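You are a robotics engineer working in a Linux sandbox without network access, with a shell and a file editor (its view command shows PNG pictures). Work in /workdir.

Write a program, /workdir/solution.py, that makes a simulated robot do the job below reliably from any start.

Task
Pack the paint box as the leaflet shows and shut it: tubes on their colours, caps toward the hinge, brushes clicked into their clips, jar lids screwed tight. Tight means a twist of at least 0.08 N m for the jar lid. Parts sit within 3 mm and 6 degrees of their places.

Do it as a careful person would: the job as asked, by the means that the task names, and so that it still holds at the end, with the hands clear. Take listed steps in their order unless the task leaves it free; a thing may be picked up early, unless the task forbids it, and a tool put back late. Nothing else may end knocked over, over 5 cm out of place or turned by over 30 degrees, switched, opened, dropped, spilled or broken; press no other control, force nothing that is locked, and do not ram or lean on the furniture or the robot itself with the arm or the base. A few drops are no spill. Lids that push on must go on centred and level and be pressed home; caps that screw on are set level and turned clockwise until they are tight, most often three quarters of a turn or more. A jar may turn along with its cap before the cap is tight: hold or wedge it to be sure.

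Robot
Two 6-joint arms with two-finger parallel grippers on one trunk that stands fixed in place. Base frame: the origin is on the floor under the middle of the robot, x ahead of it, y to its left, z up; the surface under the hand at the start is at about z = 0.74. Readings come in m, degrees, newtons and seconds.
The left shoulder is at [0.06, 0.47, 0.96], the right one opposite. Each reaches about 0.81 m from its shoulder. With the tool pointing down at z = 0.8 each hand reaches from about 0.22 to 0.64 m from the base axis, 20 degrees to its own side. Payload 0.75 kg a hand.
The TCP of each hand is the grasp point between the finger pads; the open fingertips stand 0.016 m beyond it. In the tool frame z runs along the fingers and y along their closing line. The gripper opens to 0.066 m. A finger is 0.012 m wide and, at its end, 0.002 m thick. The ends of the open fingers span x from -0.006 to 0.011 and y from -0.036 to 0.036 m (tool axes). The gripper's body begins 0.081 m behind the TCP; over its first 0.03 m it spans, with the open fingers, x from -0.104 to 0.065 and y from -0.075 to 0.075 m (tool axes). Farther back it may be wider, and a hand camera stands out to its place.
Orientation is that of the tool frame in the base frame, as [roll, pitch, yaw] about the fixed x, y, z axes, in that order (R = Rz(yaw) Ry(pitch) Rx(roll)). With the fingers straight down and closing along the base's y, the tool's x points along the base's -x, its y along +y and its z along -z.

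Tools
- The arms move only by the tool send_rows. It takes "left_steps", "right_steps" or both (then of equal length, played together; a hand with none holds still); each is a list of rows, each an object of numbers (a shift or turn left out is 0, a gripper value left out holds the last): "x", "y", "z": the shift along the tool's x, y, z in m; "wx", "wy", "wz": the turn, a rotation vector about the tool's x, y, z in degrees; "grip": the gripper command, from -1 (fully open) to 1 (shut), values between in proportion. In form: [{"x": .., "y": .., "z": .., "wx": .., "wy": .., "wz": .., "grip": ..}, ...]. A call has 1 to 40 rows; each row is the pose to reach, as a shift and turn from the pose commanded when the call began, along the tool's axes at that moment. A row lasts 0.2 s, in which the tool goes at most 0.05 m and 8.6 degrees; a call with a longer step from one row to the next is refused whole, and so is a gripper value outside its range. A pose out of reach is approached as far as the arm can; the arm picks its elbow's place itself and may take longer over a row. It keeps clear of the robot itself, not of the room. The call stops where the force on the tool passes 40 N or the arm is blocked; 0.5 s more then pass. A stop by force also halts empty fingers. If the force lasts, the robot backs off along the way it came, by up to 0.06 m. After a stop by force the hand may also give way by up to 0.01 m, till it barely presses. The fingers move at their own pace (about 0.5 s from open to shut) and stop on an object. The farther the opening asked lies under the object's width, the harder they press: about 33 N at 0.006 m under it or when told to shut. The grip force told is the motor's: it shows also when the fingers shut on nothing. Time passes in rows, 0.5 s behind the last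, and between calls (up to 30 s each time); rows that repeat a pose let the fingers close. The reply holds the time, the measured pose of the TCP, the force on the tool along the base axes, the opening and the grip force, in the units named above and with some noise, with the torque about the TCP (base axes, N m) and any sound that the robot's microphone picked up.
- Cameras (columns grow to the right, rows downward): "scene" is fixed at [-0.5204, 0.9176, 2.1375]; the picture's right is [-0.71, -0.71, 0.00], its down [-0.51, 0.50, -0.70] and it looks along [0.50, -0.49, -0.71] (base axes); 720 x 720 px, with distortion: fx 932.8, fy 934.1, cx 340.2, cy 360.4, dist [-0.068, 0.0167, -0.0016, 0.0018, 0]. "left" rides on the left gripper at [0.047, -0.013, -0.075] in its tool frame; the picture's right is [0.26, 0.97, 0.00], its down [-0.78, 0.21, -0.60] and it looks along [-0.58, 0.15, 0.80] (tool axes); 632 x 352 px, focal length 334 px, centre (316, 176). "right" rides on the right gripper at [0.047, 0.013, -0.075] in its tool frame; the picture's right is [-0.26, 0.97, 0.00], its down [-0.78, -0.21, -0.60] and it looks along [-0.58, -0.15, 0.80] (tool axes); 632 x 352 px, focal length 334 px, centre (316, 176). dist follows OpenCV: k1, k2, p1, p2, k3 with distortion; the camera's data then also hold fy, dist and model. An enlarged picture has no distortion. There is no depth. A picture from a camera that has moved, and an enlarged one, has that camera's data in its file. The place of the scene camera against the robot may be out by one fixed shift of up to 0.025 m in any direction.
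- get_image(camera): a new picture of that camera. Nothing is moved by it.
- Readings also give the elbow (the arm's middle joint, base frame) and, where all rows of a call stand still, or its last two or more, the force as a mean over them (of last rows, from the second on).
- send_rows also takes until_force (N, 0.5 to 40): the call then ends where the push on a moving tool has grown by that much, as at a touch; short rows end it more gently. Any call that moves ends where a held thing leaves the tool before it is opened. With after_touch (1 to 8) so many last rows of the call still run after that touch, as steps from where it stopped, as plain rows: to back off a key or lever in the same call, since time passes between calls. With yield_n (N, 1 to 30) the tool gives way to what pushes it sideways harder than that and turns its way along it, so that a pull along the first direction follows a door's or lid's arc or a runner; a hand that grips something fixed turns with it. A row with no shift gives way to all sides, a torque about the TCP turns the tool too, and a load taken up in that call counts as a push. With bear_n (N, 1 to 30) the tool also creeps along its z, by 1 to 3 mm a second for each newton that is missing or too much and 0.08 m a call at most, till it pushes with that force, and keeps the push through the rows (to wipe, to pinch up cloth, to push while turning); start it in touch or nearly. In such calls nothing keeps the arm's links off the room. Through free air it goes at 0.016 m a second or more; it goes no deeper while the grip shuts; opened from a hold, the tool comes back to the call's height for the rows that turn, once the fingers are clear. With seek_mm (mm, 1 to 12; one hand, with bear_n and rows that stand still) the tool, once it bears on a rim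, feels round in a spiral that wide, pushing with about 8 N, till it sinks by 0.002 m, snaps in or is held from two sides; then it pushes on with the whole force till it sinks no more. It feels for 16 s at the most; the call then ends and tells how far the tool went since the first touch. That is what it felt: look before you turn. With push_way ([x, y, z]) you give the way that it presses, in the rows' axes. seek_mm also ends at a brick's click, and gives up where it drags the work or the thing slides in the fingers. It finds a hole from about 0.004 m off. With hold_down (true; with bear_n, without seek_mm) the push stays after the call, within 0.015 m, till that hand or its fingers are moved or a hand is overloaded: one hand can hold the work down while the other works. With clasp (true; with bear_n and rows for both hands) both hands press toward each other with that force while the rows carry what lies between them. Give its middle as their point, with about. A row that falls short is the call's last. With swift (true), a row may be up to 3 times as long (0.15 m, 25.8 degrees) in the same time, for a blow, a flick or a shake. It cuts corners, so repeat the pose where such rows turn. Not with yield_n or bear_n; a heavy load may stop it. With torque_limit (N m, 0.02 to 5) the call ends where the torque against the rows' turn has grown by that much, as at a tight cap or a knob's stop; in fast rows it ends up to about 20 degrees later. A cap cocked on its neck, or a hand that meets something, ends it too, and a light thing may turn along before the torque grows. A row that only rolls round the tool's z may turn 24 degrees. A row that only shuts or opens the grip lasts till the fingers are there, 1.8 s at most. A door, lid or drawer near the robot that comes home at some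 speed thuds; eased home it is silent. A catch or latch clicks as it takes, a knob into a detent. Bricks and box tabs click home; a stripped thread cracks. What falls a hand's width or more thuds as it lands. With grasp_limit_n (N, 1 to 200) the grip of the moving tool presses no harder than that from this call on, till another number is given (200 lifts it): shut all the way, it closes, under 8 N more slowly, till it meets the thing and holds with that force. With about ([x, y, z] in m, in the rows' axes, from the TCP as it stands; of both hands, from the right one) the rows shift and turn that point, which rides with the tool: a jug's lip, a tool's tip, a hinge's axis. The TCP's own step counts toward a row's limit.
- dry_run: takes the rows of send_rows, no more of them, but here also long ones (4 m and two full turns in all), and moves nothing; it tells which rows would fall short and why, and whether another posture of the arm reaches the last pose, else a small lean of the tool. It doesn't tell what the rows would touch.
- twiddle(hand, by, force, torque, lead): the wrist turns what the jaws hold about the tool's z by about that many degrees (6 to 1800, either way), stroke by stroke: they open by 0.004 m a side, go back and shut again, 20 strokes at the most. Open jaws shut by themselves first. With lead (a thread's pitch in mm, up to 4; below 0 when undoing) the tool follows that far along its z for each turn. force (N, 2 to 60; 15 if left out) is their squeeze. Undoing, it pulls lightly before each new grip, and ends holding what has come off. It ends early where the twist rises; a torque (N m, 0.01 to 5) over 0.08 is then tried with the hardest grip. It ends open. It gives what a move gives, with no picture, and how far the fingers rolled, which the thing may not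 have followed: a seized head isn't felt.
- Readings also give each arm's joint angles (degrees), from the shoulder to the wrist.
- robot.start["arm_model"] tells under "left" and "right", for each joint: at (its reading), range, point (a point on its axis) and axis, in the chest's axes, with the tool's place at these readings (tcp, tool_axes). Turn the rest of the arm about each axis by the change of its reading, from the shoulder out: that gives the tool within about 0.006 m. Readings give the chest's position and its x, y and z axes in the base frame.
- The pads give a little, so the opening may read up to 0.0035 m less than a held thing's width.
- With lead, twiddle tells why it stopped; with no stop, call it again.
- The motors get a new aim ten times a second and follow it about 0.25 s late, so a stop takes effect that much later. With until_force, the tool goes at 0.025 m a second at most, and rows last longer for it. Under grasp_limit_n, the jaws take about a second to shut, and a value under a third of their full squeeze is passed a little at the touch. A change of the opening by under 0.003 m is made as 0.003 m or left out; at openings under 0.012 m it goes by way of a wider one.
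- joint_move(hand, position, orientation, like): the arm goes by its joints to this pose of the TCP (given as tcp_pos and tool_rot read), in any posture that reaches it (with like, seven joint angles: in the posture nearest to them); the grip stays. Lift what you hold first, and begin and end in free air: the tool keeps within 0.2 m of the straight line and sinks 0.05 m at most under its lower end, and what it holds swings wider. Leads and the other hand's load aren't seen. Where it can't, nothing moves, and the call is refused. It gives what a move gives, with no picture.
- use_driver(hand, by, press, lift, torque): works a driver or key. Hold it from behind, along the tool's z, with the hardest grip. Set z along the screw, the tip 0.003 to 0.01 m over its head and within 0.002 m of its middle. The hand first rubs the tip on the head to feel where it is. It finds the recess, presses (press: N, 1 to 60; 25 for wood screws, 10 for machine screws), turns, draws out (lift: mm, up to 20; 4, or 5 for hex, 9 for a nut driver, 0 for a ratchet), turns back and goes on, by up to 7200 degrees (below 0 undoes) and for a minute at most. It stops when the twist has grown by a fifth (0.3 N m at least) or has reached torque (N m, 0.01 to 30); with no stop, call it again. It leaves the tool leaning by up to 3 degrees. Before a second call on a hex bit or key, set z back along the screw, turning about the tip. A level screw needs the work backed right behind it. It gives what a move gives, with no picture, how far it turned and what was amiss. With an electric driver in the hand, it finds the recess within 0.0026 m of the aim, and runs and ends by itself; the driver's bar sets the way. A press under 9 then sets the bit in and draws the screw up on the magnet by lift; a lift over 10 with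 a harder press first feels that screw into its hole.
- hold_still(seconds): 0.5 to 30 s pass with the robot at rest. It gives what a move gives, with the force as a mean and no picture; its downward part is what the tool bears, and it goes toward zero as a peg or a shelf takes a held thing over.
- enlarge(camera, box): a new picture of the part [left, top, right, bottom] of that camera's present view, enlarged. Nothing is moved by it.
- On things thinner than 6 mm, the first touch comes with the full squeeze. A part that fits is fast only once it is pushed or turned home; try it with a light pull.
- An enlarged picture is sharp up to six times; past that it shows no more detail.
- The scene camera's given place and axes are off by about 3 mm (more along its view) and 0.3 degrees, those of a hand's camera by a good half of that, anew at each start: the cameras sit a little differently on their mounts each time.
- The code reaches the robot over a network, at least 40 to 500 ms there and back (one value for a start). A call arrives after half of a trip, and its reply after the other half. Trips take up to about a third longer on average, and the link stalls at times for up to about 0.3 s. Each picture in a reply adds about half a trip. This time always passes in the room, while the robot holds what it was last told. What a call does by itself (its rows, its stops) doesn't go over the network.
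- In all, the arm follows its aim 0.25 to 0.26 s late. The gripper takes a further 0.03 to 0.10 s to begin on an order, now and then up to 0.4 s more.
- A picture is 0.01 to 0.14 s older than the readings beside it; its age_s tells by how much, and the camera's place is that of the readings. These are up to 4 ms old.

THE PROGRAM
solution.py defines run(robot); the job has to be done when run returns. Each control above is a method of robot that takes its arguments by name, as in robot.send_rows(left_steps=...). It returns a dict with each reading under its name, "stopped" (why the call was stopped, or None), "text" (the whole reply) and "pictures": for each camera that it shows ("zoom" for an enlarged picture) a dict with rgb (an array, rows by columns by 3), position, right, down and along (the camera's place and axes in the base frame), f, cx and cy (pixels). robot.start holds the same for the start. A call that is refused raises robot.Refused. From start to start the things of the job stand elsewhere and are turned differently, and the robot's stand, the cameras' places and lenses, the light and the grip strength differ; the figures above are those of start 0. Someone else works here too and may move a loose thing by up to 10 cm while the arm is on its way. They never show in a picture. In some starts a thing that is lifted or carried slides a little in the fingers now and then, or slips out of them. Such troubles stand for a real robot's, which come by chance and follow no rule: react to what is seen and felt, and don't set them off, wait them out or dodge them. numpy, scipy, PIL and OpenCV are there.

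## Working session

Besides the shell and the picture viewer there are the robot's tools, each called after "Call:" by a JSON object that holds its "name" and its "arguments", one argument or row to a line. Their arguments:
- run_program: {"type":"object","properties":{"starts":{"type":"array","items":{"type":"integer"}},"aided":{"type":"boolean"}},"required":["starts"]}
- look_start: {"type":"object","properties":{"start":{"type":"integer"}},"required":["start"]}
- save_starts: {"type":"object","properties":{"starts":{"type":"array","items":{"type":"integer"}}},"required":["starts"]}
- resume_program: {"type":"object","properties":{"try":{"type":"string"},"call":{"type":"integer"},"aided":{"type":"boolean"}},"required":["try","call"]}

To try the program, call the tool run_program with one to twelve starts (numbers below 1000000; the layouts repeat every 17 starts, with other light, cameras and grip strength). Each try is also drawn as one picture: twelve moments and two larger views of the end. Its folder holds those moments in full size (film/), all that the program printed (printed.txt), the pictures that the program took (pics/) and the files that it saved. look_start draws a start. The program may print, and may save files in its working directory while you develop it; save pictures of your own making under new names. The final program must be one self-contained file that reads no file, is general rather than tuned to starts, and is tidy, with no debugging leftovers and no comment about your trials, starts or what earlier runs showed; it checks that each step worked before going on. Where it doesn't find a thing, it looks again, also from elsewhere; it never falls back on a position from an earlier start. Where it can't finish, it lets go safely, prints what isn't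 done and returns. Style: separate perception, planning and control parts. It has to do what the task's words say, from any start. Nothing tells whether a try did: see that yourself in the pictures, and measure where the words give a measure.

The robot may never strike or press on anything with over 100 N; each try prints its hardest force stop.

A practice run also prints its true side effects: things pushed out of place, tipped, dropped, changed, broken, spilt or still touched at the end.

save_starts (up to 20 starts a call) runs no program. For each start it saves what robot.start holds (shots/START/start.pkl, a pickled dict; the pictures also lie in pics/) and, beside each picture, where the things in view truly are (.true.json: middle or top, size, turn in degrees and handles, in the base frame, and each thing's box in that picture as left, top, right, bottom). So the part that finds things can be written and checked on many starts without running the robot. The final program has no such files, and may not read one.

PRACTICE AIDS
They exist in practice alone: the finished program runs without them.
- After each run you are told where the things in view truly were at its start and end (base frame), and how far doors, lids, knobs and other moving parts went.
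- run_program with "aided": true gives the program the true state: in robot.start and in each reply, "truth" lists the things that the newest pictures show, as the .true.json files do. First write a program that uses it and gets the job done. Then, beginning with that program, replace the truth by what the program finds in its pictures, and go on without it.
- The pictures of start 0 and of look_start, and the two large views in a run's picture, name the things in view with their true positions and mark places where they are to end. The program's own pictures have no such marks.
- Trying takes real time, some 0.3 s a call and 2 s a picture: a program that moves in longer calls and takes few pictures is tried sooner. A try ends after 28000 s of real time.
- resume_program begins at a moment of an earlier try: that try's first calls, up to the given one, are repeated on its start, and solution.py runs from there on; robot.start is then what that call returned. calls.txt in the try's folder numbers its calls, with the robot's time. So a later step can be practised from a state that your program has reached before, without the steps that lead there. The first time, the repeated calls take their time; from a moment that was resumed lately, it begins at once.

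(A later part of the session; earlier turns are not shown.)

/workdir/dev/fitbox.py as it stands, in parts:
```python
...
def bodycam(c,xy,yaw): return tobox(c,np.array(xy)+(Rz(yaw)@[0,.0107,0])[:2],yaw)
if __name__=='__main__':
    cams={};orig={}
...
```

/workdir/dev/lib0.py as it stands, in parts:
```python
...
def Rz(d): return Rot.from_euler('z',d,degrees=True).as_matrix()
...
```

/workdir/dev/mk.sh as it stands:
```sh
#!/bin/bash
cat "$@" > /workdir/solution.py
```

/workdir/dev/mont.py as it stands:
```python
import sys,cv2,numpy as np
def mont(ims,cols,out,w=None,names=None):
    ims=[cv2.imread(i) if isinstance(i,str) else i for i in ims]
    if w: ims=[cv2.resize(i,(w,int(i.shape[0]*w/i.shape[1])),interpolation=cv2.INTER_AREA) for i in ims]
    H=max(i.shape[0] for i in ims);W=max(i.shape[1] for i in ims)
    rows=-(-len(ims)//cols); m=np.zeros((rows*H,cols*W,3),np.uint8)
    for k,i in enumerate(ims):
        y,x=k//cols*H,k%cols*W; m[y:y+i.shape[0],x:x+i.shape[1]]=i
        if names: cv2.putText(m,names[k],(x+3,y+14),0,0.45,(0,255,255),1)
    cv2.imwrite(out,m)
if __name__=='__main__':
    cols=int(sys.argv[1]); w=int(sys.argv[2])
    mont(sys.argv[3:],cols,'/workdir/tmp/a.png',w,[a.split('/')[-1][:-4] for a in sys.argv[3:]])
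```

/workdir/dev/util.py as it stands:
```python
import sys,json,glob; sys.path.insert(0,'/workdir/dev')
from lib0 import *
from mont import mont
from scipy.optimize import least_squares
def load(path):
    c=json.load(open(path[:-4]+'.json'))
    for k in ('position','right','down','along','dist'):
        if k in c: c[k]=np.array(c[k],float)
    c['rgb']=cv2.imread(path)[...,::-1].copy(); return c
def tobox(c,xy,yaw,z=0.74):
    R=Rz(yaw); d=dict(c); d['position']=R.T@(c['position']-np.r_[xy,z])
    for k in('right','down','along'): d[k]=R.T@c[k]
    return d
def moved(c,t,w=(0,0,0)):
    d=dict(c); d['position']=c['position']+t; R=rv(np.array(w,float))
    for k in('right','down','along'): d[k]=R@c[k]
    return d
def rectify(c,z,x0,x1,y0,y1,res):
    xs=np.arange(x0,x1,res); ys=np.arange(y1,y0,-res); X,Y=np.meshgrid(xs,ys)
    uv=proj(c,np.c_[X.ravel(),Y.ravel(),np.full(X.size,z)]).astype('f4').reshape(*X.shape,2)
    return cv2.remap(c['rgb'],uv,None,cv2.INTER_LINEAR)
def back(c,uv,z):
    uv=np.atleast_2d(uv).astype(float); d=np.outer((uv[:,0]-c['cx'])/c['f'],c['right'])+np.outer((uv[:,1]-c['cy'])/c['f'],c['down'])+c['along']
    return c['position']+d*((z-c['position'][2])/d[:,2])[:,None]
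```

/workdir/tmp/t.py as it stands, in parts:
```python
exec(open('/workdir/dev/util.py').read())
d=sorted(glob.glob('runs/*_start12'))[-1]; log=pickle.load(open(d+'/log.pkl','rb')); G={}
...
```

View /workdir/tmp/a.png

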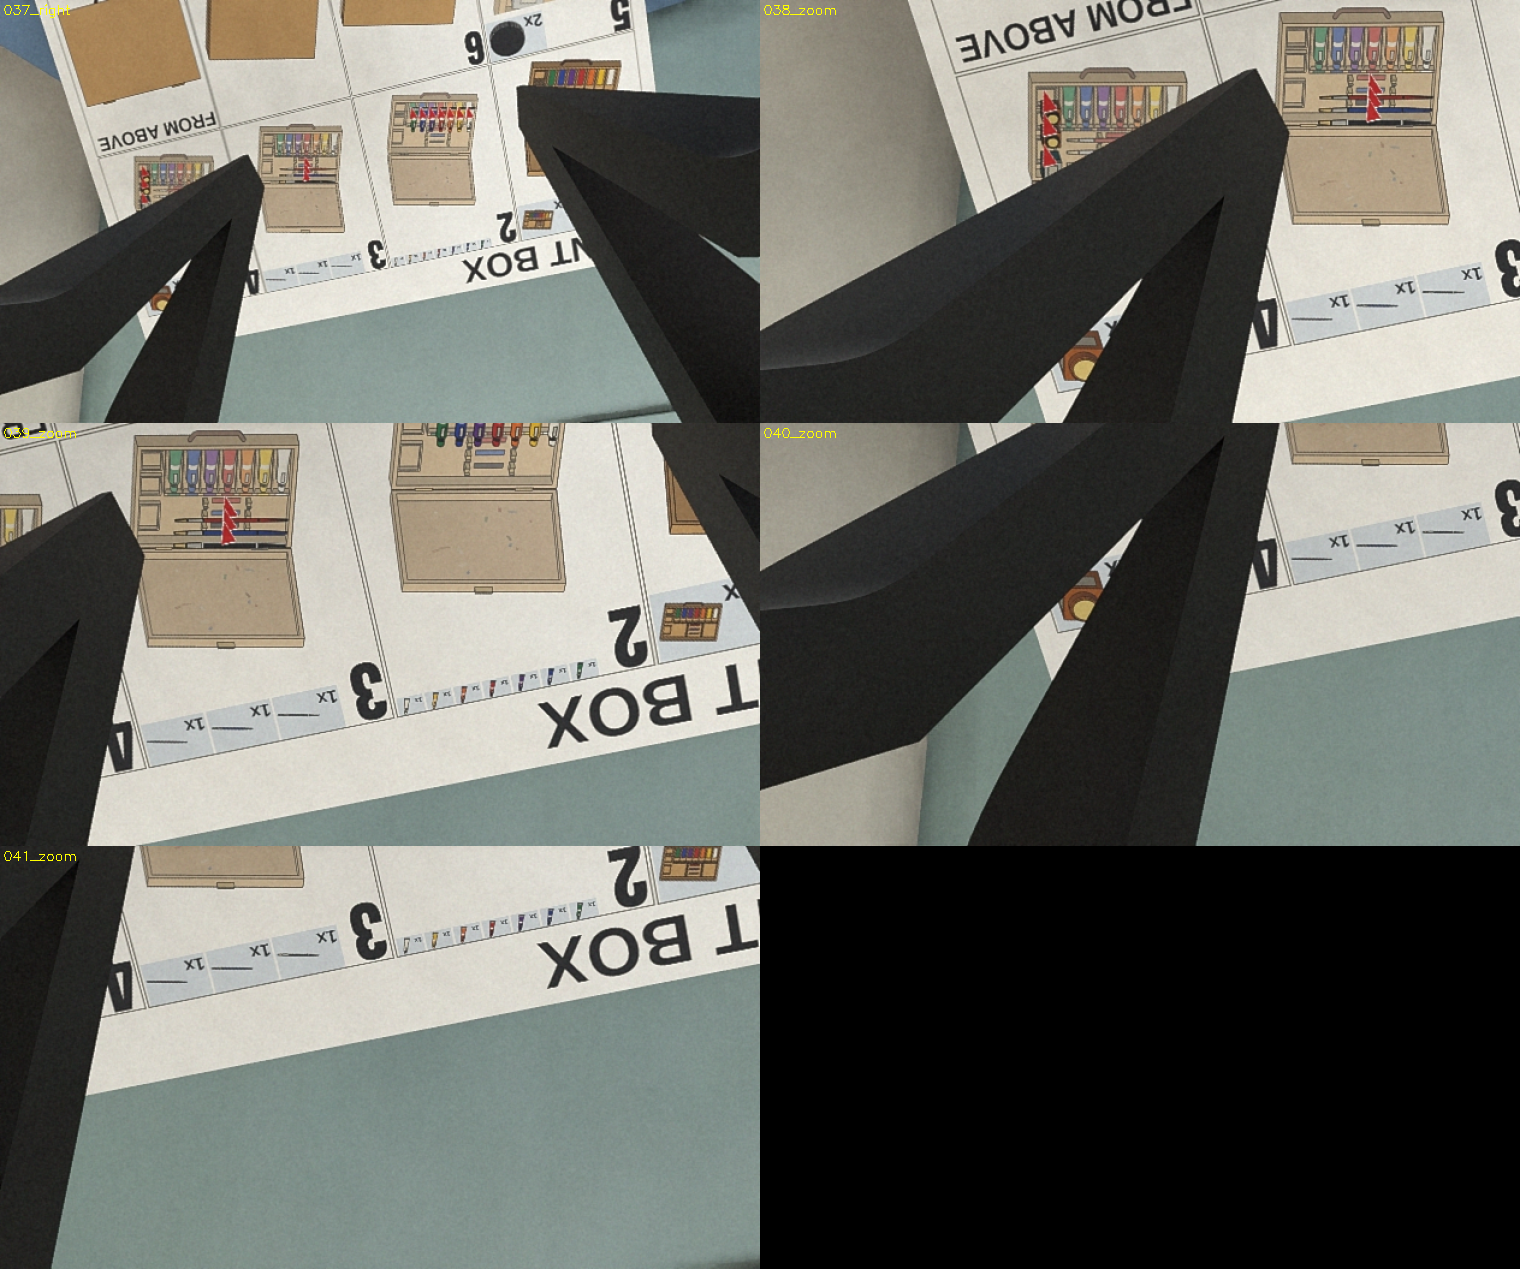

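View /workdir/start0/pics/000_scene.png

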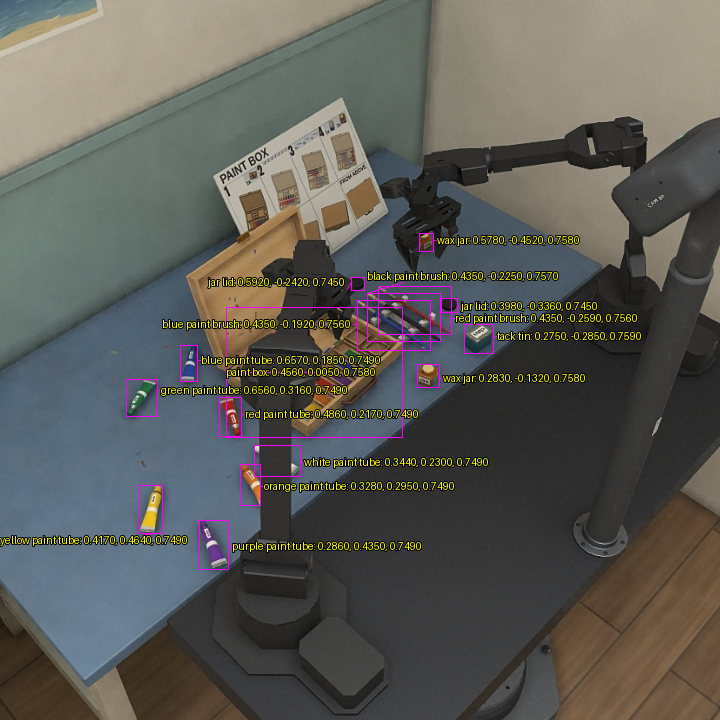

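```bash
cd /workdir; ls shots/0 shots/0/pics; python3 -c "
import json
d=json.load(open('shots/0/pics/000_scene.true.json'))
print(type(d))
for t in (d if isinstance(d,list) else d.get('things',d)): print(t)
"; cat runs/011_start13/printed.txt | head -30; ls runs/011_start13
```

```text
shots/0:
pics
start.pkl

shots/0/pics:
000_left.json
000_left.png
000_left.true.json
000_right.json
000_right.png
000_right.true.json
000_scene.json
000_scene.png
000_scene.true.json
<class 'dict'>
{'name': 'paint box', 'centre': [0.456, 0.005, 0.758], 'size': [0.296, 0.243, 0.036], 'yaw': -85.0, 'tilt': 0, 'foot_top_z': [0.74, 0.776], 'box': [226, 307, 402, 437]}
{'name': 'white paint tube', 'centre': [0.344, 0.23, 0.749], 'size': [0.027, 0.098, 0.019], 'yaw': -82.0, 'tilt': 0, 'foot_top_z': [0.74, 0.759], 'box': [254, 445, 300, 476]}
{'name': 'yellow paint tube', 'centre': [0.417, 0.464, 0.749], 'size': [0.027, 0.098, 0.019], 'yaw': -140.0, 'tilt': 0, 'foot_top_z': [0.74, 0.759], 'box': [139, 485, 162, 533]}
{'name': 'orange paint tube', 'centre': [0.328, 0.295, 0.749], 'size': [0.027, 0.098, 0.019], 'yaw': -104.0, 'tilt': 0, 'foot_top_z': [0.74, 0.759], 'box': [240, 464, 260, 505]}
{'name': 'red paint tube', 'centre': [0.486, 0.217, 0.749], 'size': [0.027, 0.098, 0.019], 'yaw': 64.0, 'tilt': 0, 'foot_top_z': [0.74, 0.759], 'box': [219, 397, 241, 436]}
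{'name': 'purple paint tube', 'centre': [0.286, 0.435, 0.749], 'size': [0.027, 0.098, 0.019], 'yaw': -111.0, 'tilt': 0, 'foot_top_z': [0.74, 0.759], 'box': [199, 520, 228, 569]}
{'name': 'blue paint tube', 'centre': [0.657, 0.185, 0.749], 'size': [0.027, 0.098, 0.019], 'yaw': -137.0, 'tilt': 0, 'foot_top_z': [0.74, 0.759], 'box': [180, 345, 197, 381]}
{'name': 'green paint tube', 'centre': [0.656, 0.316, 0.749], 'size': [0.027, 0.098, 0.019], 'yaw': 27.0, 'tilt': 0, 'foot_top_z': [0.74, 0.759], 'box': [126, 379, 157, 416]}
{'name': 'wax jar', 'centre': [0.578, -0.452, 0.758], 'size': [0.034, 0.034, 0.036], 'yaw': 82.0, 'tilt': 0, 'foot_top_z': [0.74, 0.776], 'box': [419, 233, 433, 251]}
{'name': 'wax jar', 'centre': [0.283, -0.132, 0.758], 'size': [0.034, 0.034, 0.036], 'yaw': 108.0, 'tilt': 0, 'foot_top_z': [0.74, 0.776], 'box': [417, 364, 439, 387]}
{'name': 'tack tin', 'centre': [0.275, -0.285, 0.759], 'size': [0.034, 0.05, 0.038], 'yaw': -4.0, 'tilt': 0, 'foot_top_z': [0.74, 0.778], 'box': [464, 324, 493, 353]}
{'name': 'red paint brush', 'centre': [0.435, -0.259, 0.756], 'size': [0.21, 0.007, 0.007], 'yaw': 0.0, 'tilt': 0, 'foot_top_z': [0.752, 0.759], 'box': [378, 286, 451, 334]}
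{'name': 'blue paint brush', 'centre': [0.435, -0.192, 0.756], 'size': [0.21, 0.009, 0.009], 'yaw': 0.0, 'tilt': 0, 'foot_top_z': [0.752, 0.761], 'box': [357, 300, 430, 350]}
{'name': 'black paint brush', 'centre': [0.435, -0.225, 0.757], 'size': [0.21, 0.011, 0.011], 'yaw': 0.0, 'tilt': 0, 'foot_top_z': [0.752, 0.763], 'box': [367, 293, 440, 341]}
{'name': 'jar lid', 'centre': [0.592, -0.242, 0.745], 'size': [0.034, 0.034, 0.01], 'yaw': -50.0, 'tilt': 0, 'foot_top_z': [0.74, 0.75], 'box': [351, 277, 364, 290]}
{'name': 'jar lid', 'centre': [0.398, -0.336, 0.745], 'size': [0.034, 0.034, 0.01], 'yaw': 125.0, 'tilt': 0, 'foot_top_z': [0.74, 0.75], 'box': [441, 298, 457, 312]}
calls.txt
film
film.png
log.pkl
pics
printed.txt
solution.py
```

```bash
cd /workdir; python3 dev/mont.py 3 632 runs/011_start13/pics/0{45,48,51,53,57,59,61,65,68,70}_right.png runs/011_start13/pics/0{04,06}_left.png
```

```text
(no output)
```

View /workdir/tmp/a.png

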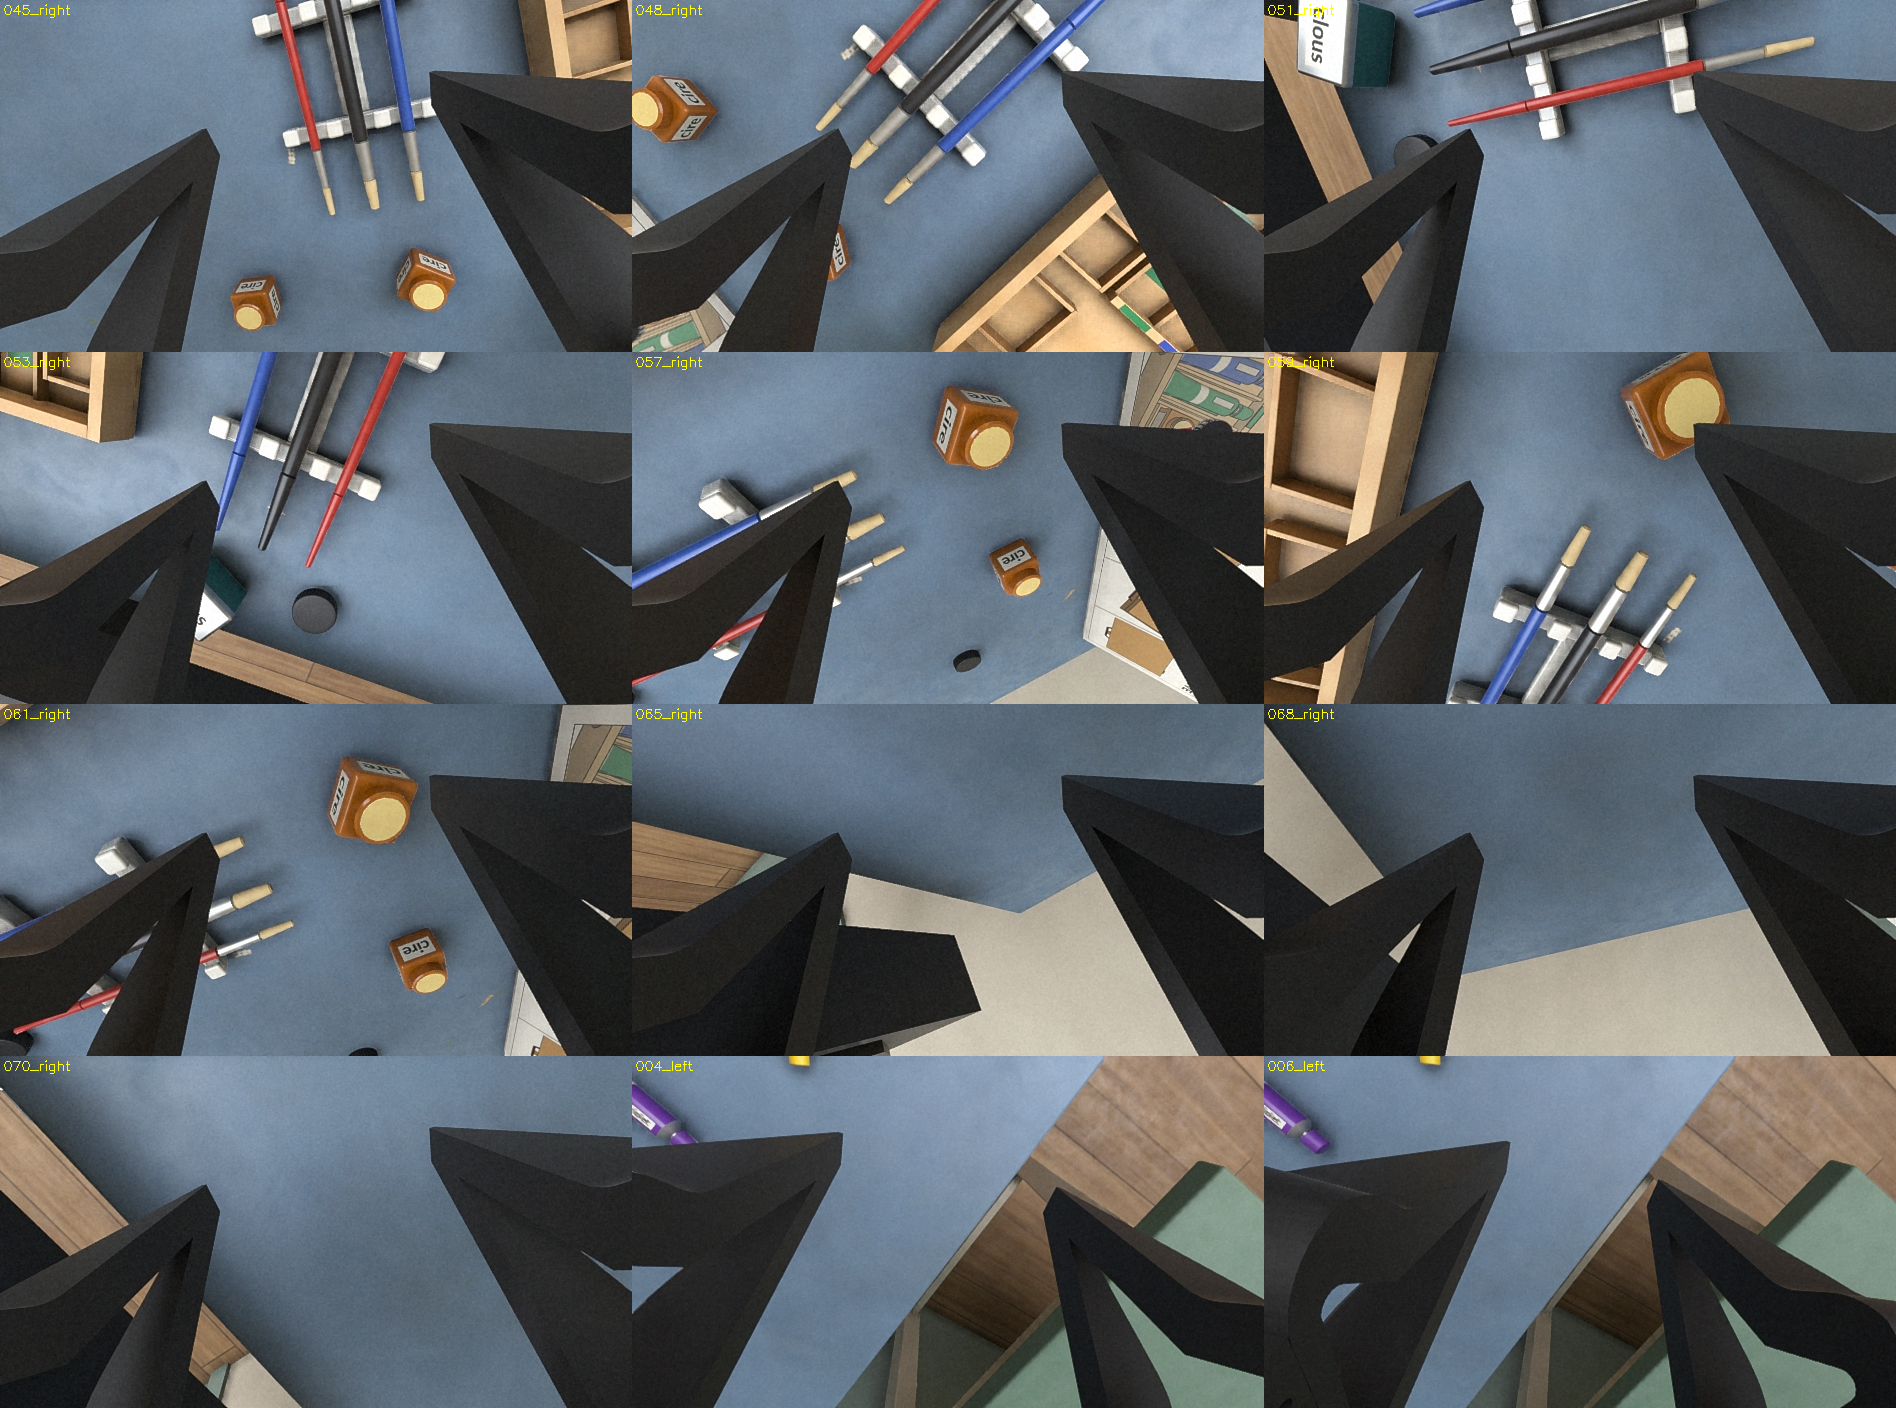

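```bash
cd /workdir; cat > dev/plotlay.py <<'E'
exec(open('/workdir/dev/util.py').read())
COL=dict(white=(255,255,255),yellow=(0,220,240),orange=(0,130,250),red=(0,0,230),purple=(170,40,130),blue=(255,60,0),green=(0,160,0),black=(0,0,0),wax=(0,90,170),tack=(110,110,0),jar=(30,30,30),paint=(100,160,210))
def things(s):
    T={}
    for c in('scene','left','right'):
        d=json.load(open(f'/workdir/shots/{s}/pics/000_{c}.true.json'))
        for t in (d if isinstance(d,list) else [v for v in d.values() if isinstance(v,list)][0]): T[t['name'],tuple(t['centre'])]=t
    return list(T.values())
if __name__=='__main__':
  ims=[]
  for s in range(17):
    im=np.full((250,470,3),170,np.uint8); k=330
    px=lambda P:np.round(np.c_[235-np.atleast_2d(P)[:,1]*k,250-(np.atleast_2d(P)[:,0]-.08)*k]).astype(np.int32)
    for y in(.47,-.47):
        for r in(.6,.7): cv2.circle(im,tuple(px([.06,y])[0]),int(r*k),(130,130,130),1)
    for x in(.2,.4,.6): cv2.line(im,tuple(px([x,.7])[0]),tuple(px([x,-.7])[0]),(155,155,155),1)
    T=things(s)
    for t in T:
        R=Rz(t['yaw'])[:2,:2]; h=np.array(t['size'][:2])/2; c=np.array(t['centre'][:2])
        cv2.fillConvexPoly(im,px(c+(np.array([[1,1],[1,-1],[-1,-1],[-1,1]])*h)@R.T),COL[t['name'].split()[0]])
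        if 'box' in t['name']: cv2.polylines(im,[px(c+np.array([[.148,.122],[.148,.18],[-.148,.18],[-.148,.122]])@R.T)],True,(0,50,120),1)
    cv2.putText(im,f'{s} ({len(T)})',(4,16),0,.6,(0,0,0),2); cv2.rectangle(im,(0,0),(469,249),(0,0,0),1); ims.append(im)
  mont(ims,4,'/workdir/tmp/a.png')
E
python3 dev/plotlay.py
```

```text
Traceback (most recent call last):
  File "/workdir/dev/plotlay.py", line 19, in <module>
    R=Rz(t['yaw'])[:2,:2]; h=np.array(t['size'][:2])/2; c=np.array(t['centre'][:2])
         ~^^^^^^^
KeyError: 'yaw'
```

View /workdir/tmp/a.png

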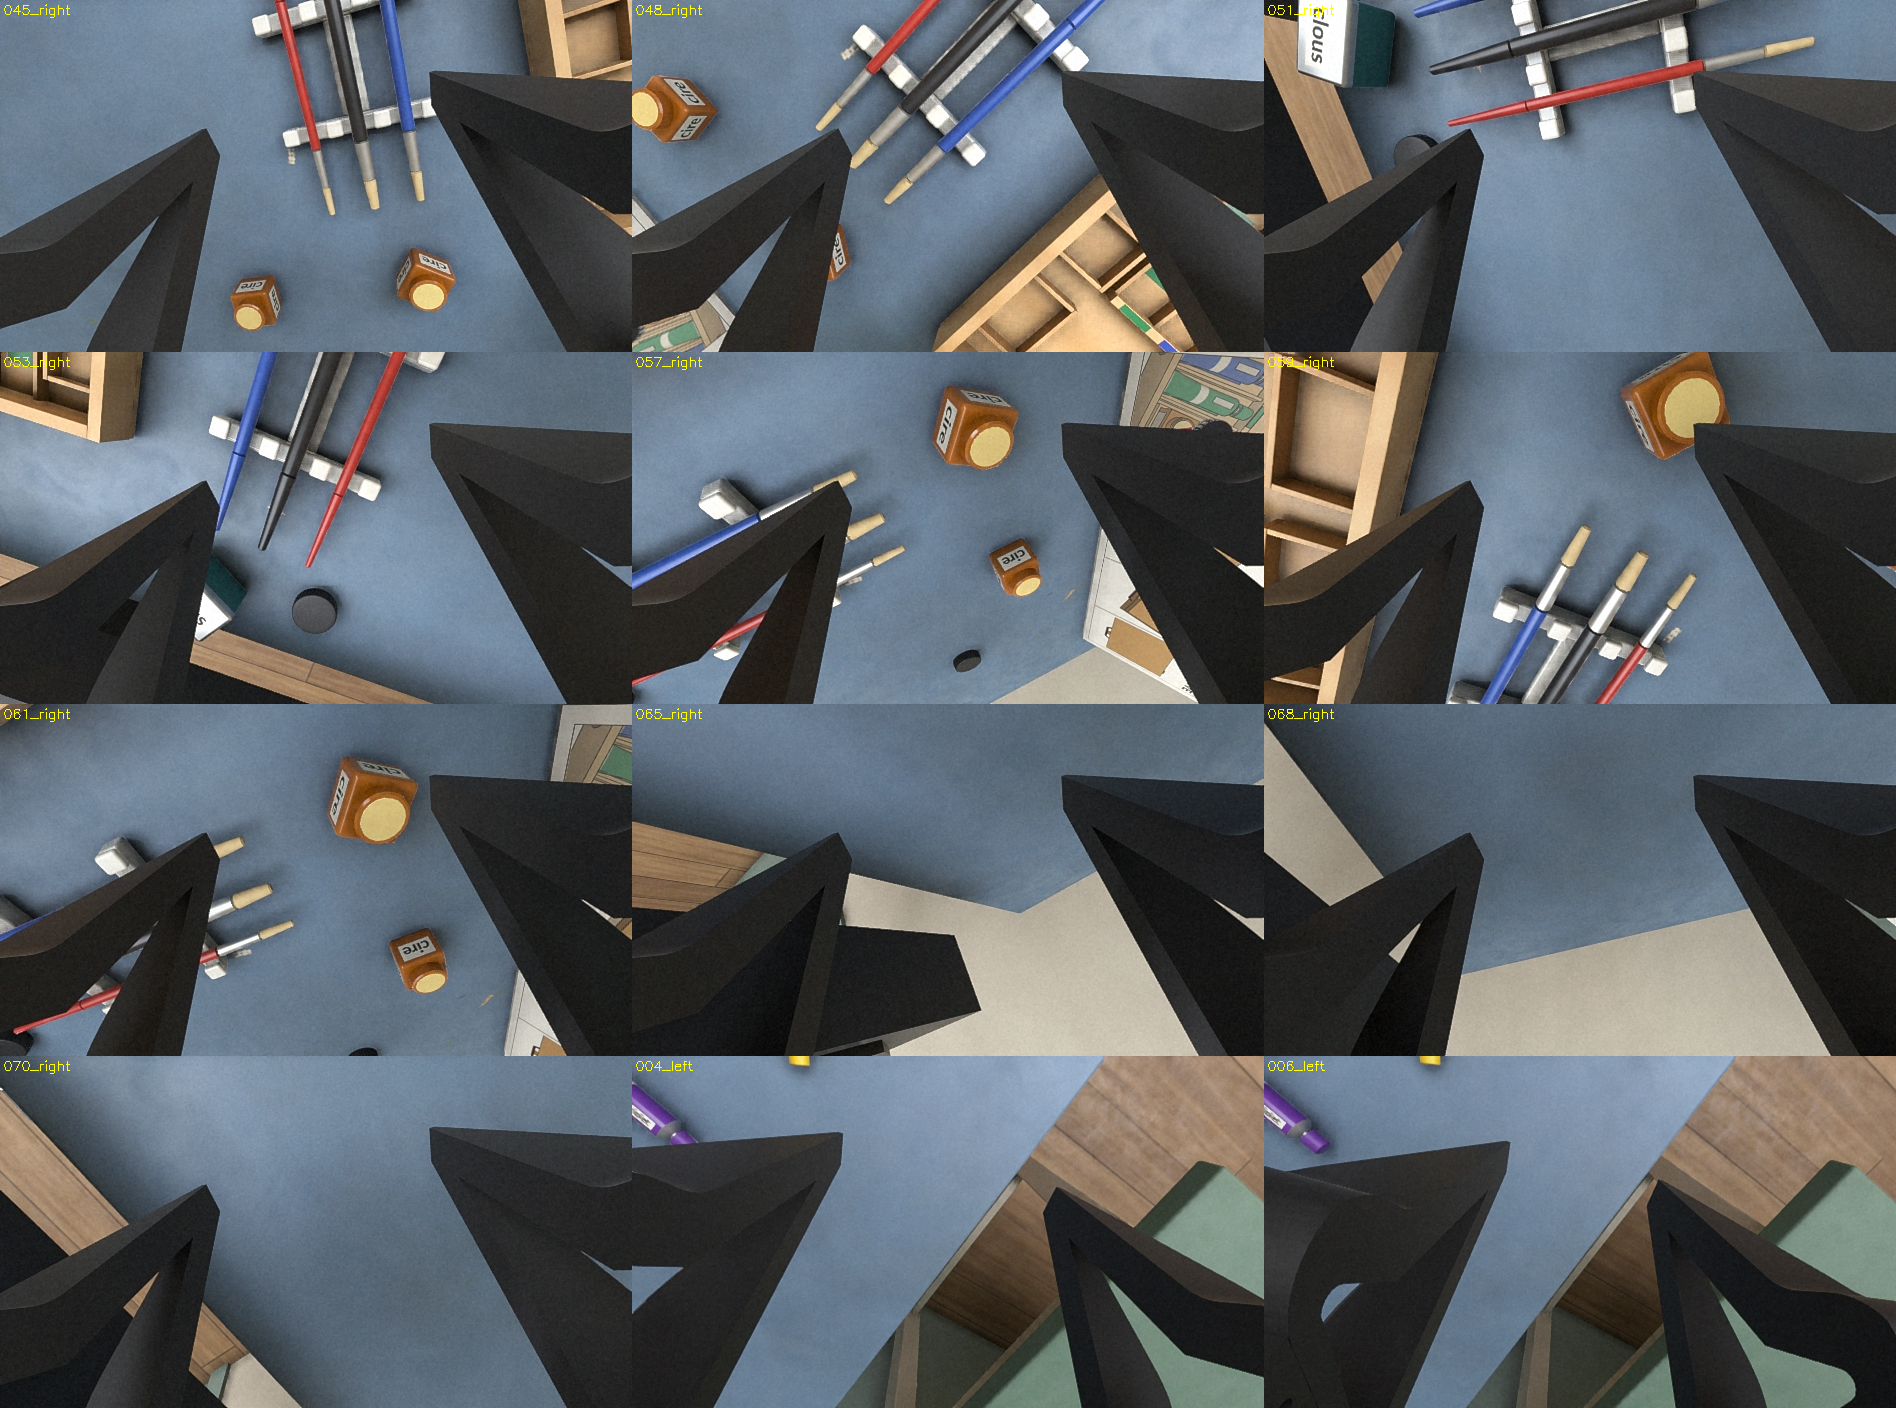

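```bash
cd /workdir; python3 - <<'E'
import json,glob,collections
seen=collections.Counter()
for f in sorted(glob.glob('shots/*/pics/*.true.json')):
    d=json.load(open(f))
    for k,v in d.items():
        if isinstance(v,list):
            for t in v:
                key=(k,t['name'] if 'yaw' not in t else 'part',tuple(t))
                if not seen[key]: print(f,k,t)
                seen[key]+=1
        elif not seen[k]: print(k,v); seen[k]+=1
print(seen)
E
sed -i "s/return list(T.values())/return [dict(yaw=0)|t for t in T.values()]/" dev/plotlay.py; python3 dev/plotlay.py
```

```text
time_s 0.0
shots/0/pics/000_left.true.json things {'name': 'paint box', 'centre': [0.456, 0.005, 0.758], 'size': [0.296, 0.243, 0.036], 'yaw': -85.0, 'tilt': 0, 'foot_top_z': [0.74, 0.776], 'box': [0, 0, 352, 237]}
shots/0/pics/000_left.true.json things {'name': 'wax jar', 'centre': [0.578, -0.452, 0.758], 'size': [0.034, 0.034, 0.036], 'yaw': 82.0, 'tilt': 0, 'foot_top_z': [0.74, 0.776]}
shots/6/pics/000_left.true.json things {'name': 'paint box lid', 'centre': [0.357, -0.047, 0.879], 'handles': [[0.331, -0.047, 0.994]], 'moves': 'turns', 'axis': [0.02, -1.0, 0.0], 'pivot': [0.404, -0.046, 0.776], 'now': 105.0, 'shut_open': [0.0, 105.0], 'box': [0, 32, 351, 159]}
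shots/6/pics/000_right.true.json things {'name': 'paint box lid', 'centre': [0.357, -0.047, 0.879], 'handles': [[0.331, -0.047, 0.994]], 'moves': 'turns', 'axis': [0.02, -1.0, 0.0], 'pivot': [0.404, -0.046, 0.776], 'now': 105.0, 'shut_open': [0.0, 105.0]}
Counter({('things', 'part', ('name', 'centre', 'size', 'yaw', 'tilt', 'foot_top_z', 'box')): 491, ('things', 'part', ('name', 'centre', 'size', 'yaw', 'tilt', 'foot_top_z')): 322, ('things', 'paint box lid', ('name', 'centre', 'handles', 'moves', 'axis', 'pivot', 'now', 'shut_open', 'box')): 2, 'time_s': 1, ('things', 'paint box lid', ('name', 'centre', 'handles', 'moves', 'axis', 'pivot', 'now', 'shut_open')): 1})Traceback (most recent call last):
  File "/workdir/dev/plotlay.py", line 19, in <module>
    R=Rz(t['yaw'])[:2,:2]; h=np.array(t['size'][:2])/2; c=np.array(t['centre'][:2])
                                      ~^^^^^^^^
KeyError: 'size'
```

```bash
cd /workdir; sed -i "s/return \[dict(yaw=0)|t for t in T.values()\]/return [t for t in T.values() if 'size' in t]/" dev/plotlay.py; python3 dev/plotlay.py && echo ok
```

```text
ok
```

View /workdir/tmp/a.png

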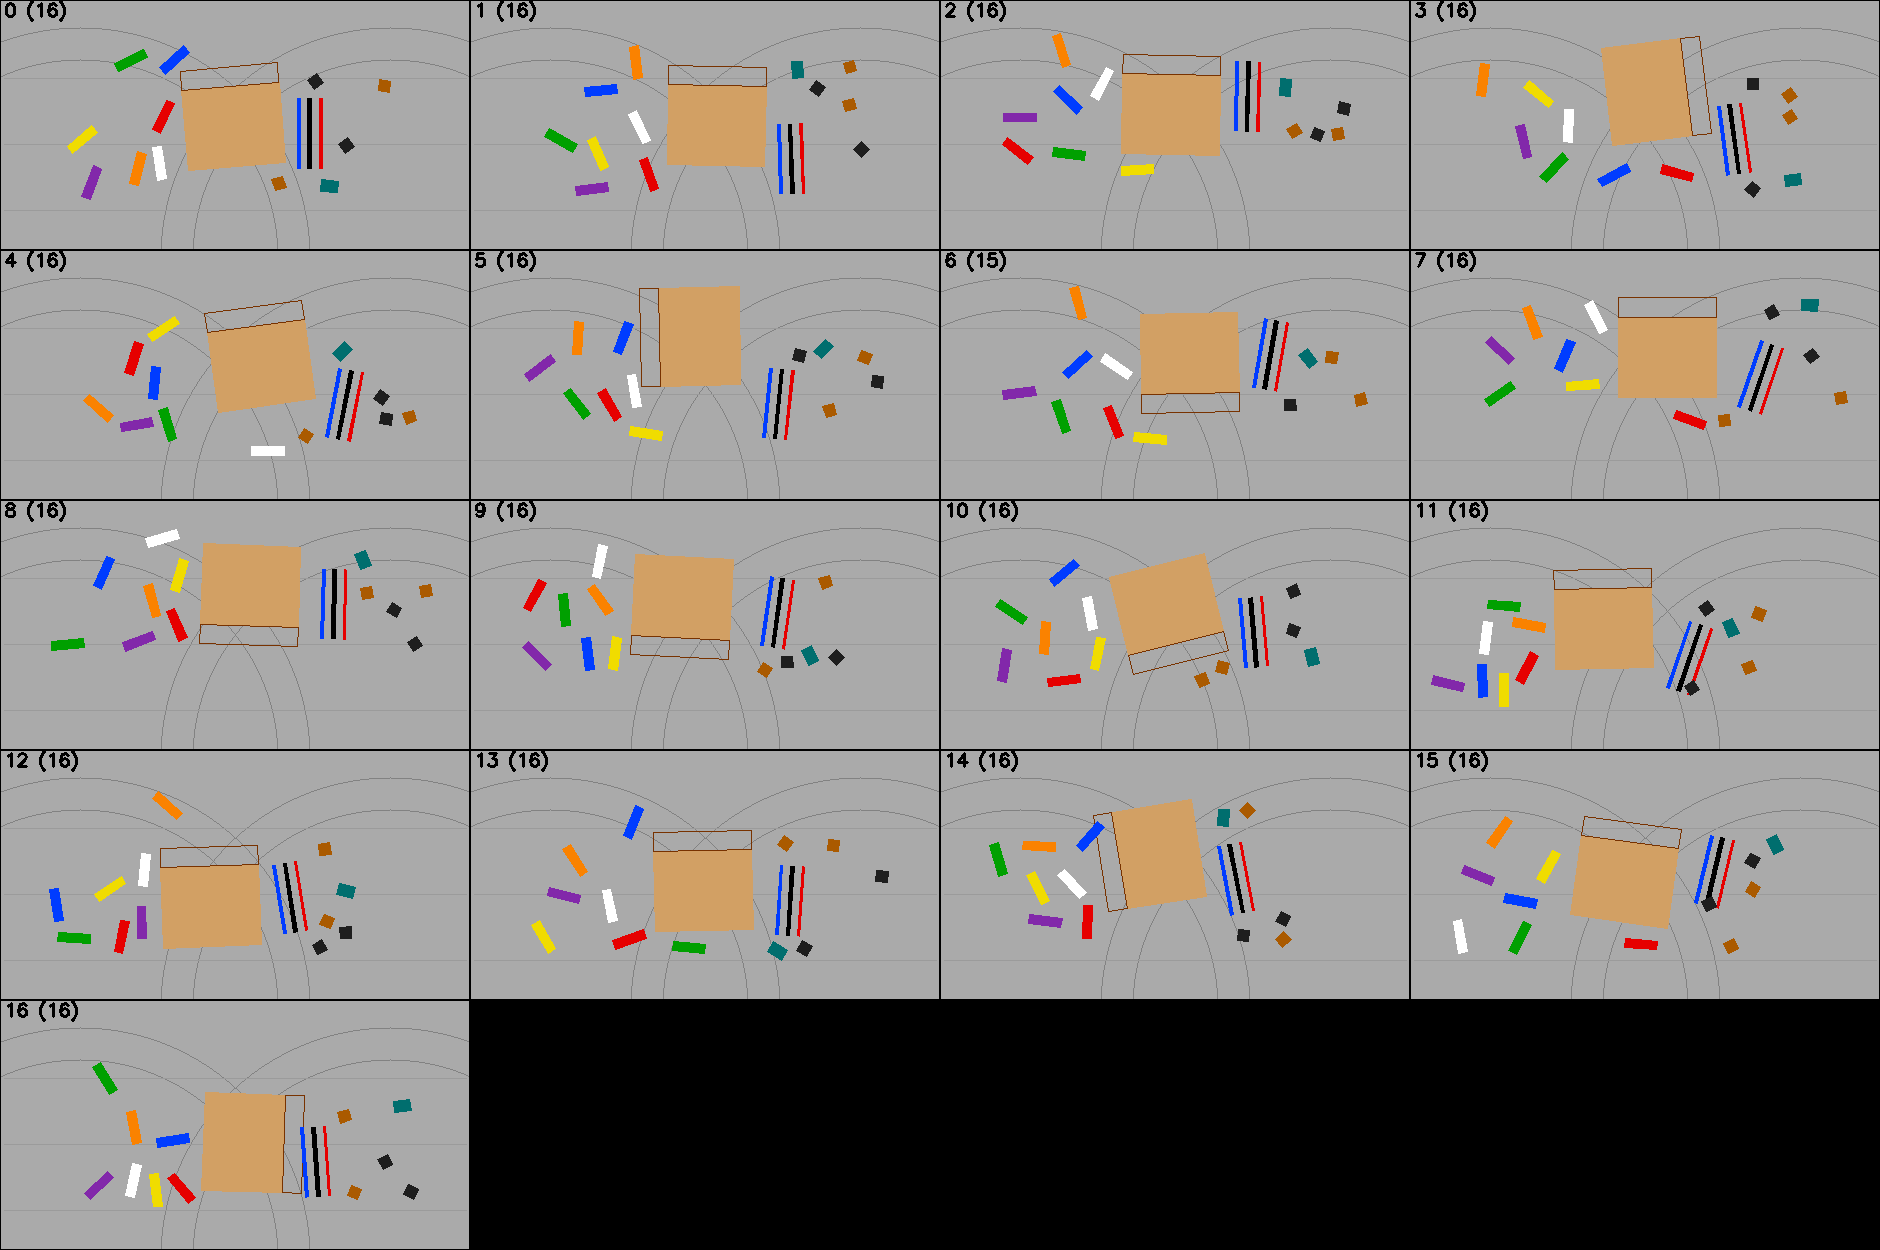

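```bash
cd /workdir; python3 - <<'E'
import pickle,numpy as np
np.set_printoptions(precision=4,suppress=True,linewidth=200)
for s in range(17):
    d=pickle.load(open(f'shots/{s}/start.pkl','rb'))
    if s==0:
        print([k for k in d]); 
        for k,v in d['arm_model']['left'].items(): print(k,v)
        print(d['text'])
    c=d['pictures']['scene']
    print(s,d['chest position'],d['arm_model']['left']['joints'][1]['point'] if 'joints' in d['arm_model']['left'] else '',d['left_tcp_pos'],d['left_tool_rot'],d['right_tcp_pos'],np.round(c['position'],2),round(c['f']))
E
```

```text
['stopped', 'text', 'time', 'left_tcp_pos', 'left_tool_rot', 'left_contact_force', 'left_wrist_torque', 'left_grip_width', 'left_finger_force', 'left_joint angles', 'left_elbow', 'right_tcp_pos', 'right_tool_rot', 'right_contact_force', 'right_wrist_torque', 'right_grip_width', 'right_finger_force', 'right_joint angles', 'right_elbow', 'chest position', 'chest axes', 'pictures', 'arm_model']
at [52.25, 18.88, 0.0, 78.43, 0.02, 83.47, 52.15]
range [[-175.0, 175.0], [-104.0, 70.0], [0.0, 0.0], [2.0, 178.0], [-175.0, 175.0], [-105.0, 126.0], [-175.0, 175.0]]
point [[0.06, 0.47, -0.0481], [0.06, 0.47, 0.0], [0.06, 0.47, 0.0], [0.1539, 0.3487, 0.2646], [0.2754, 0.1919, 0.2391], [0.3361, 0.1134, 0.2264], [0.3352, 0.1145, 0.1217]]
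axis [[0.0, 0.0, -1.0], [0.7906, 0.6123, 0.0], [0.0, 0.0, 0.0], [0.7906, 0.6123, 0.0], [-0.6073, 0.7842, 0.1273], [0.7906, 0.6123, -0.0004], [0.0086, -0.0105, 0.9999]]
slides [False, False, False, False, False, False, False]
tcp [0.3345, 0.1155, 0.0267]
tool_axes [[-1.0, 0.0007, 0.0078], [0.0008, 0.9999, 0.0105], [-0.0078, 0.0105, -0.9999]]
time: 0.0
left_tcp_pos: [0.3344, 0.1155, 0.9866]
left_tool_rot: [179.4, -0.4, 179.9]
left_contact_force: [1.3, -0.1, -0.4]
left_wrist_torque: [0.0, 0.02, 0.01]
left_grip_width: 0.066
left_finger_force: 0.1
left_joint angles: [52.2, 18.9, 0.0, 78.4, 0.0, 83.5, 52.2]
left_elbow: [0.154, 0.349, 1.2251]
right_tcp_pos: [0.3679, -0.1991, 0.9787]
right_tool_rot: [-179.5, -0.4, -179.9]
right_contact_force: [-0.4, -0.2, -1.3]
right_wrist_torque: [0.0, 0.0, 0.02]
right_grip_width: 0.066
right_finger_force: 0.0
right_joint angles: [41.4, 11.7, 0.0, 90.5, -0.1, 78.5, 41.3]
right_elbow: [0.1487, -0.3911, 1.2419]
chest position: [-0.0002, 0.0001, 0.96]
chest axes: [[1.0, -0.0002, 0.0], [0.0002, 1.0, 0.0], [0.0, 0.0, 1.0]]
0 [-0.0002, 0.0001, 0.96]  [0.3344, 0.1155, 0.9866] [179.4, -0.4, 179.9] [0.3679, -0.1991, 0.9787] [-0.52  0.92  2.14] 933
1 [0.0001, 0.0002, 0.96]  [0.3511, 0.0475, 1.0134] [179.2, -0.4, 180.0] [0.3109, -0.1698, 1.0529] [-0.12  0.44  1.69] 727
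2 [0.0002, -0.0, 0.9599]  [0.3387, 0.104, 1.0081] [179.4, -0.4, 179.9] [0.3972, -0.2715, 1.0668] [ 0.08 -0.65  1.57] 664
3 [-0.0, -0.0, 0.9601]  [0.2731, 0.0995, 1.0803] [179.4, -0.3, -180.0] [0.3567, -0.2189, 1.048] [-0.   -0.66  1.55] 578
4 [-0.0002, 0.0, 0.9601]  [0.3527, 0.0334, 1.0129] [179.3, -0.4, 180.0] [0.4348, -0.406, 0.9824] [-0.05  0.09  2.23] 787
5 [0.0002, -0.0, 0.9598]  [0.3426, 0.0901, 1.018] [179.3, -0.5, 179.9] [0.3119, -0.1676, 1.0504] [-0.45  1.14  2.  ] 933
6 [-0.0002, -0.0001, 0.9598]  [0.2828, 0.0637, 1.0868] [179.4, -0.5, 179.9] [0.4186, -0.235, 0.9959] [ 0.1  -0.59  1.68] 610
7 [0.0001, -0.0002, 0.9599]  [0.3456, 0.0788, 1.0288] [179.3, -0.4, 179.9] [0.39, -0.282, 1.0176] [ 0.18 -0.66  1.72] 535
8 [0.0001, -0.0, 0.9599]  [0.3519, 0.0345, 0.9825] [179.4, -0.6, 179.9] [0.467, -0.3303, 1.0046] [0.36 0.58 1.76] 526
9 [0.0001, -0.0001, 0.9601]  [0.3301, 0.1289, 0.9933] [179.3, -0.4, 179.9] [0.3748, -0.1851, 0.992] [0.2  0.87 1.38] 657
10 [0.0, 0.0002, 0.9599]  [0.3633, 0.2058, 0.9776] [179.6, -0.5, 179.9] [0.3204, -0.1504, 1.0533] [-0.2  -0.6   1.54] 540
11 [0.0002, 0.0001, 0.9601]  [0.3935, 0.2533, 1.0358] [179.6, -0.6, 179.9] [0.2756, -0.0897, 1.0659] [-0.26  1.02  2.26] 933
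12 [-0.0001, 0.0, 0.9601]  [0.3996, 0.2587, 1.029] [179.7, -0.5, 179.9] [0.3366, -0.1099, 1.0125] [-0.21  0.82  1.83] 896
13 [0.0002, 0.0002, 0.9602]  [0.3884, 0.1551, 0.9834] [179.4, -0.5, 179.9] [0.3922, -0.2511, 0.9925] [-0.16 -0.57  1.62] 535
14 [0.0, 0.0, 0.96]  [0.3203, 0.1526, 1.0641] [179.5, -0.3, 180.0] [0.3337, -0.1167, 0.9928] [-0.4   0.99  2.16] 933
15 [-0.0001, 0.0, 0.96]  [0.3487, 0.2313, 1.0441] [179.5, -0.4, 179.9] [0.3434, -0.0841, 1.028] [-0.24 -0.66  1.91] 815
16 [0.0, 0.0, 0.9599]  [0.3508, 0.0443, 0.955] [179.2, -0.5, 179.9] [0.3533, -0.2318, 1.0059] [ 0.19 -0.68  1.65] 602
```

```bash
cd /workdir
python3 - <<'E'
exec(open('/workdir/dev/util.py').read())
import pickle
for f in ['runs/011_start13/log.pkl']:
    L=pickle.load(open(f,'rb'))
    for e in L:
        if e['name']=='send_rows' and e['n']>24:
            h='right'; st=e['state']
            if 'right_steps' not in e['args']: continue
            print(e['n'],np.round(e['cmd'][h][0],3),st[h+'_tcp_pos'],st[h+'_joint angles'],e['reply']['stopped'],[l[:150] for l in e['reply']['text'].split('\n') if not l.startswith(('left_','right_','chest','time','left j','right j'))])
E
```

```text
31 [ 0.55 -0.42  1.02] [0.5477, -0.4208, 1.0197] [7.4, 5.2, 0.0, 98.0, -5.7, 43.1, 10.6] None []
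37 [ 0.3 -0.3  1. ] [0.3036, -0.3002, 0.998] [35.1, -9.9, 0.0, 113.1, -0.3, 77.5, 34.8] None []
38 [ 0.407 -0.257  0.907] [0.4058, -0.257, 0.9098] [27.4, 26.0, 0.0, 84.6, 8.6, 87.4, 25.4] None []
40 [ 0.409 -0.209  0.875] [0.4088, -0.2118, 0.8769] [40.2, 38.1, 0.0, 71.9, -8.2, 94.2, -18.4] None []
42 [ 0.382 -0.312  0.875] [0.3812, -0.3099, 0.8696] [13.2, 9.4, 0.0, 121.2, 32.8, 49.9, 81.1] None []
44 [ 0.334 -0.257  0.889] [0.3521, -0.2777, 0.8807] [32.3, -1.8, 0.0, 132.1, 3.9, 28.9, 173.6] None ['right hand out of reach, approached as far as the arm can: row 9 (row 9: joint 6 at its end (1 is at the shoulder); short by 0.006 m and 6.0 degrees)']
46 [ 0.382 -0.257  0.907] [0.3521, -0.2778, 0.8807] [32.2, -1.8, 0.0, 132.2, 4.1, 28.8, 173.6] None ['right hand out of reach, approached as far as the arm can: row 1 (row 1: joint 6 at its end (1 is at the shoulder); short by 0.002 m and 6.0 degrees)']
47 [ 0.219 -0.236  0.804] [0.5199, -0.1931, 0.8478] [38.1, 39.7, 0.0, 73.3, -21.7, 62.8, 140.8] None []
49 [ 0.237 -0.223  0.808] [0.5159, -0.2051, 0.8299] [32.2, 34.1, 0.0, 86.6, -7.7, 44.6, 173.4] None ['right hand out of reach, approached as far as the arm can: row 8 (row 8: joint 6 at its end (1 is at the shoulder); short by 0.002 m and 4.0 degrees)']
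51 [ 0.23  -0.218  0.799] [0.5263, -0.2017, 0.8398] [32.5, 39.7, 0.0, 73.0, -7.8, 60.7, 130.8] None []
53 [ 0.23  -0.218  0.909] [0.5052, -0.1973, 0.9261] [34.2, 32.6, 0.0, 68.3, -7.3, 74.8, 143.0] None []
54 [ 0.525 -0.385  0.801] [0.2829, -0.4301, 0.8086] [31.0, 11.9, 0.0, 138.0, -30.4, 52.9, 168.4] None []
56 [ 0.537 -0.398  0.805] [0.265, -0.4378, 0.8093] [34.8, -0.5, 0.0, 156.0, -52.7, 34.6, 149.7] None []
58 [ 0.563 -0.387  0.806] [0.2716, -0.4657, 0.8157] [-13.2, -8.0, 0.0, 158.4, 41.6, 23.3, 55.0] None []
60 [ 0.55  -0.387  0.908] [0.2519, -0.4491, 0.9079] [9.6, -30.3, 0.0, 148.9, -4.0, 52.9, 119.3] None []
```

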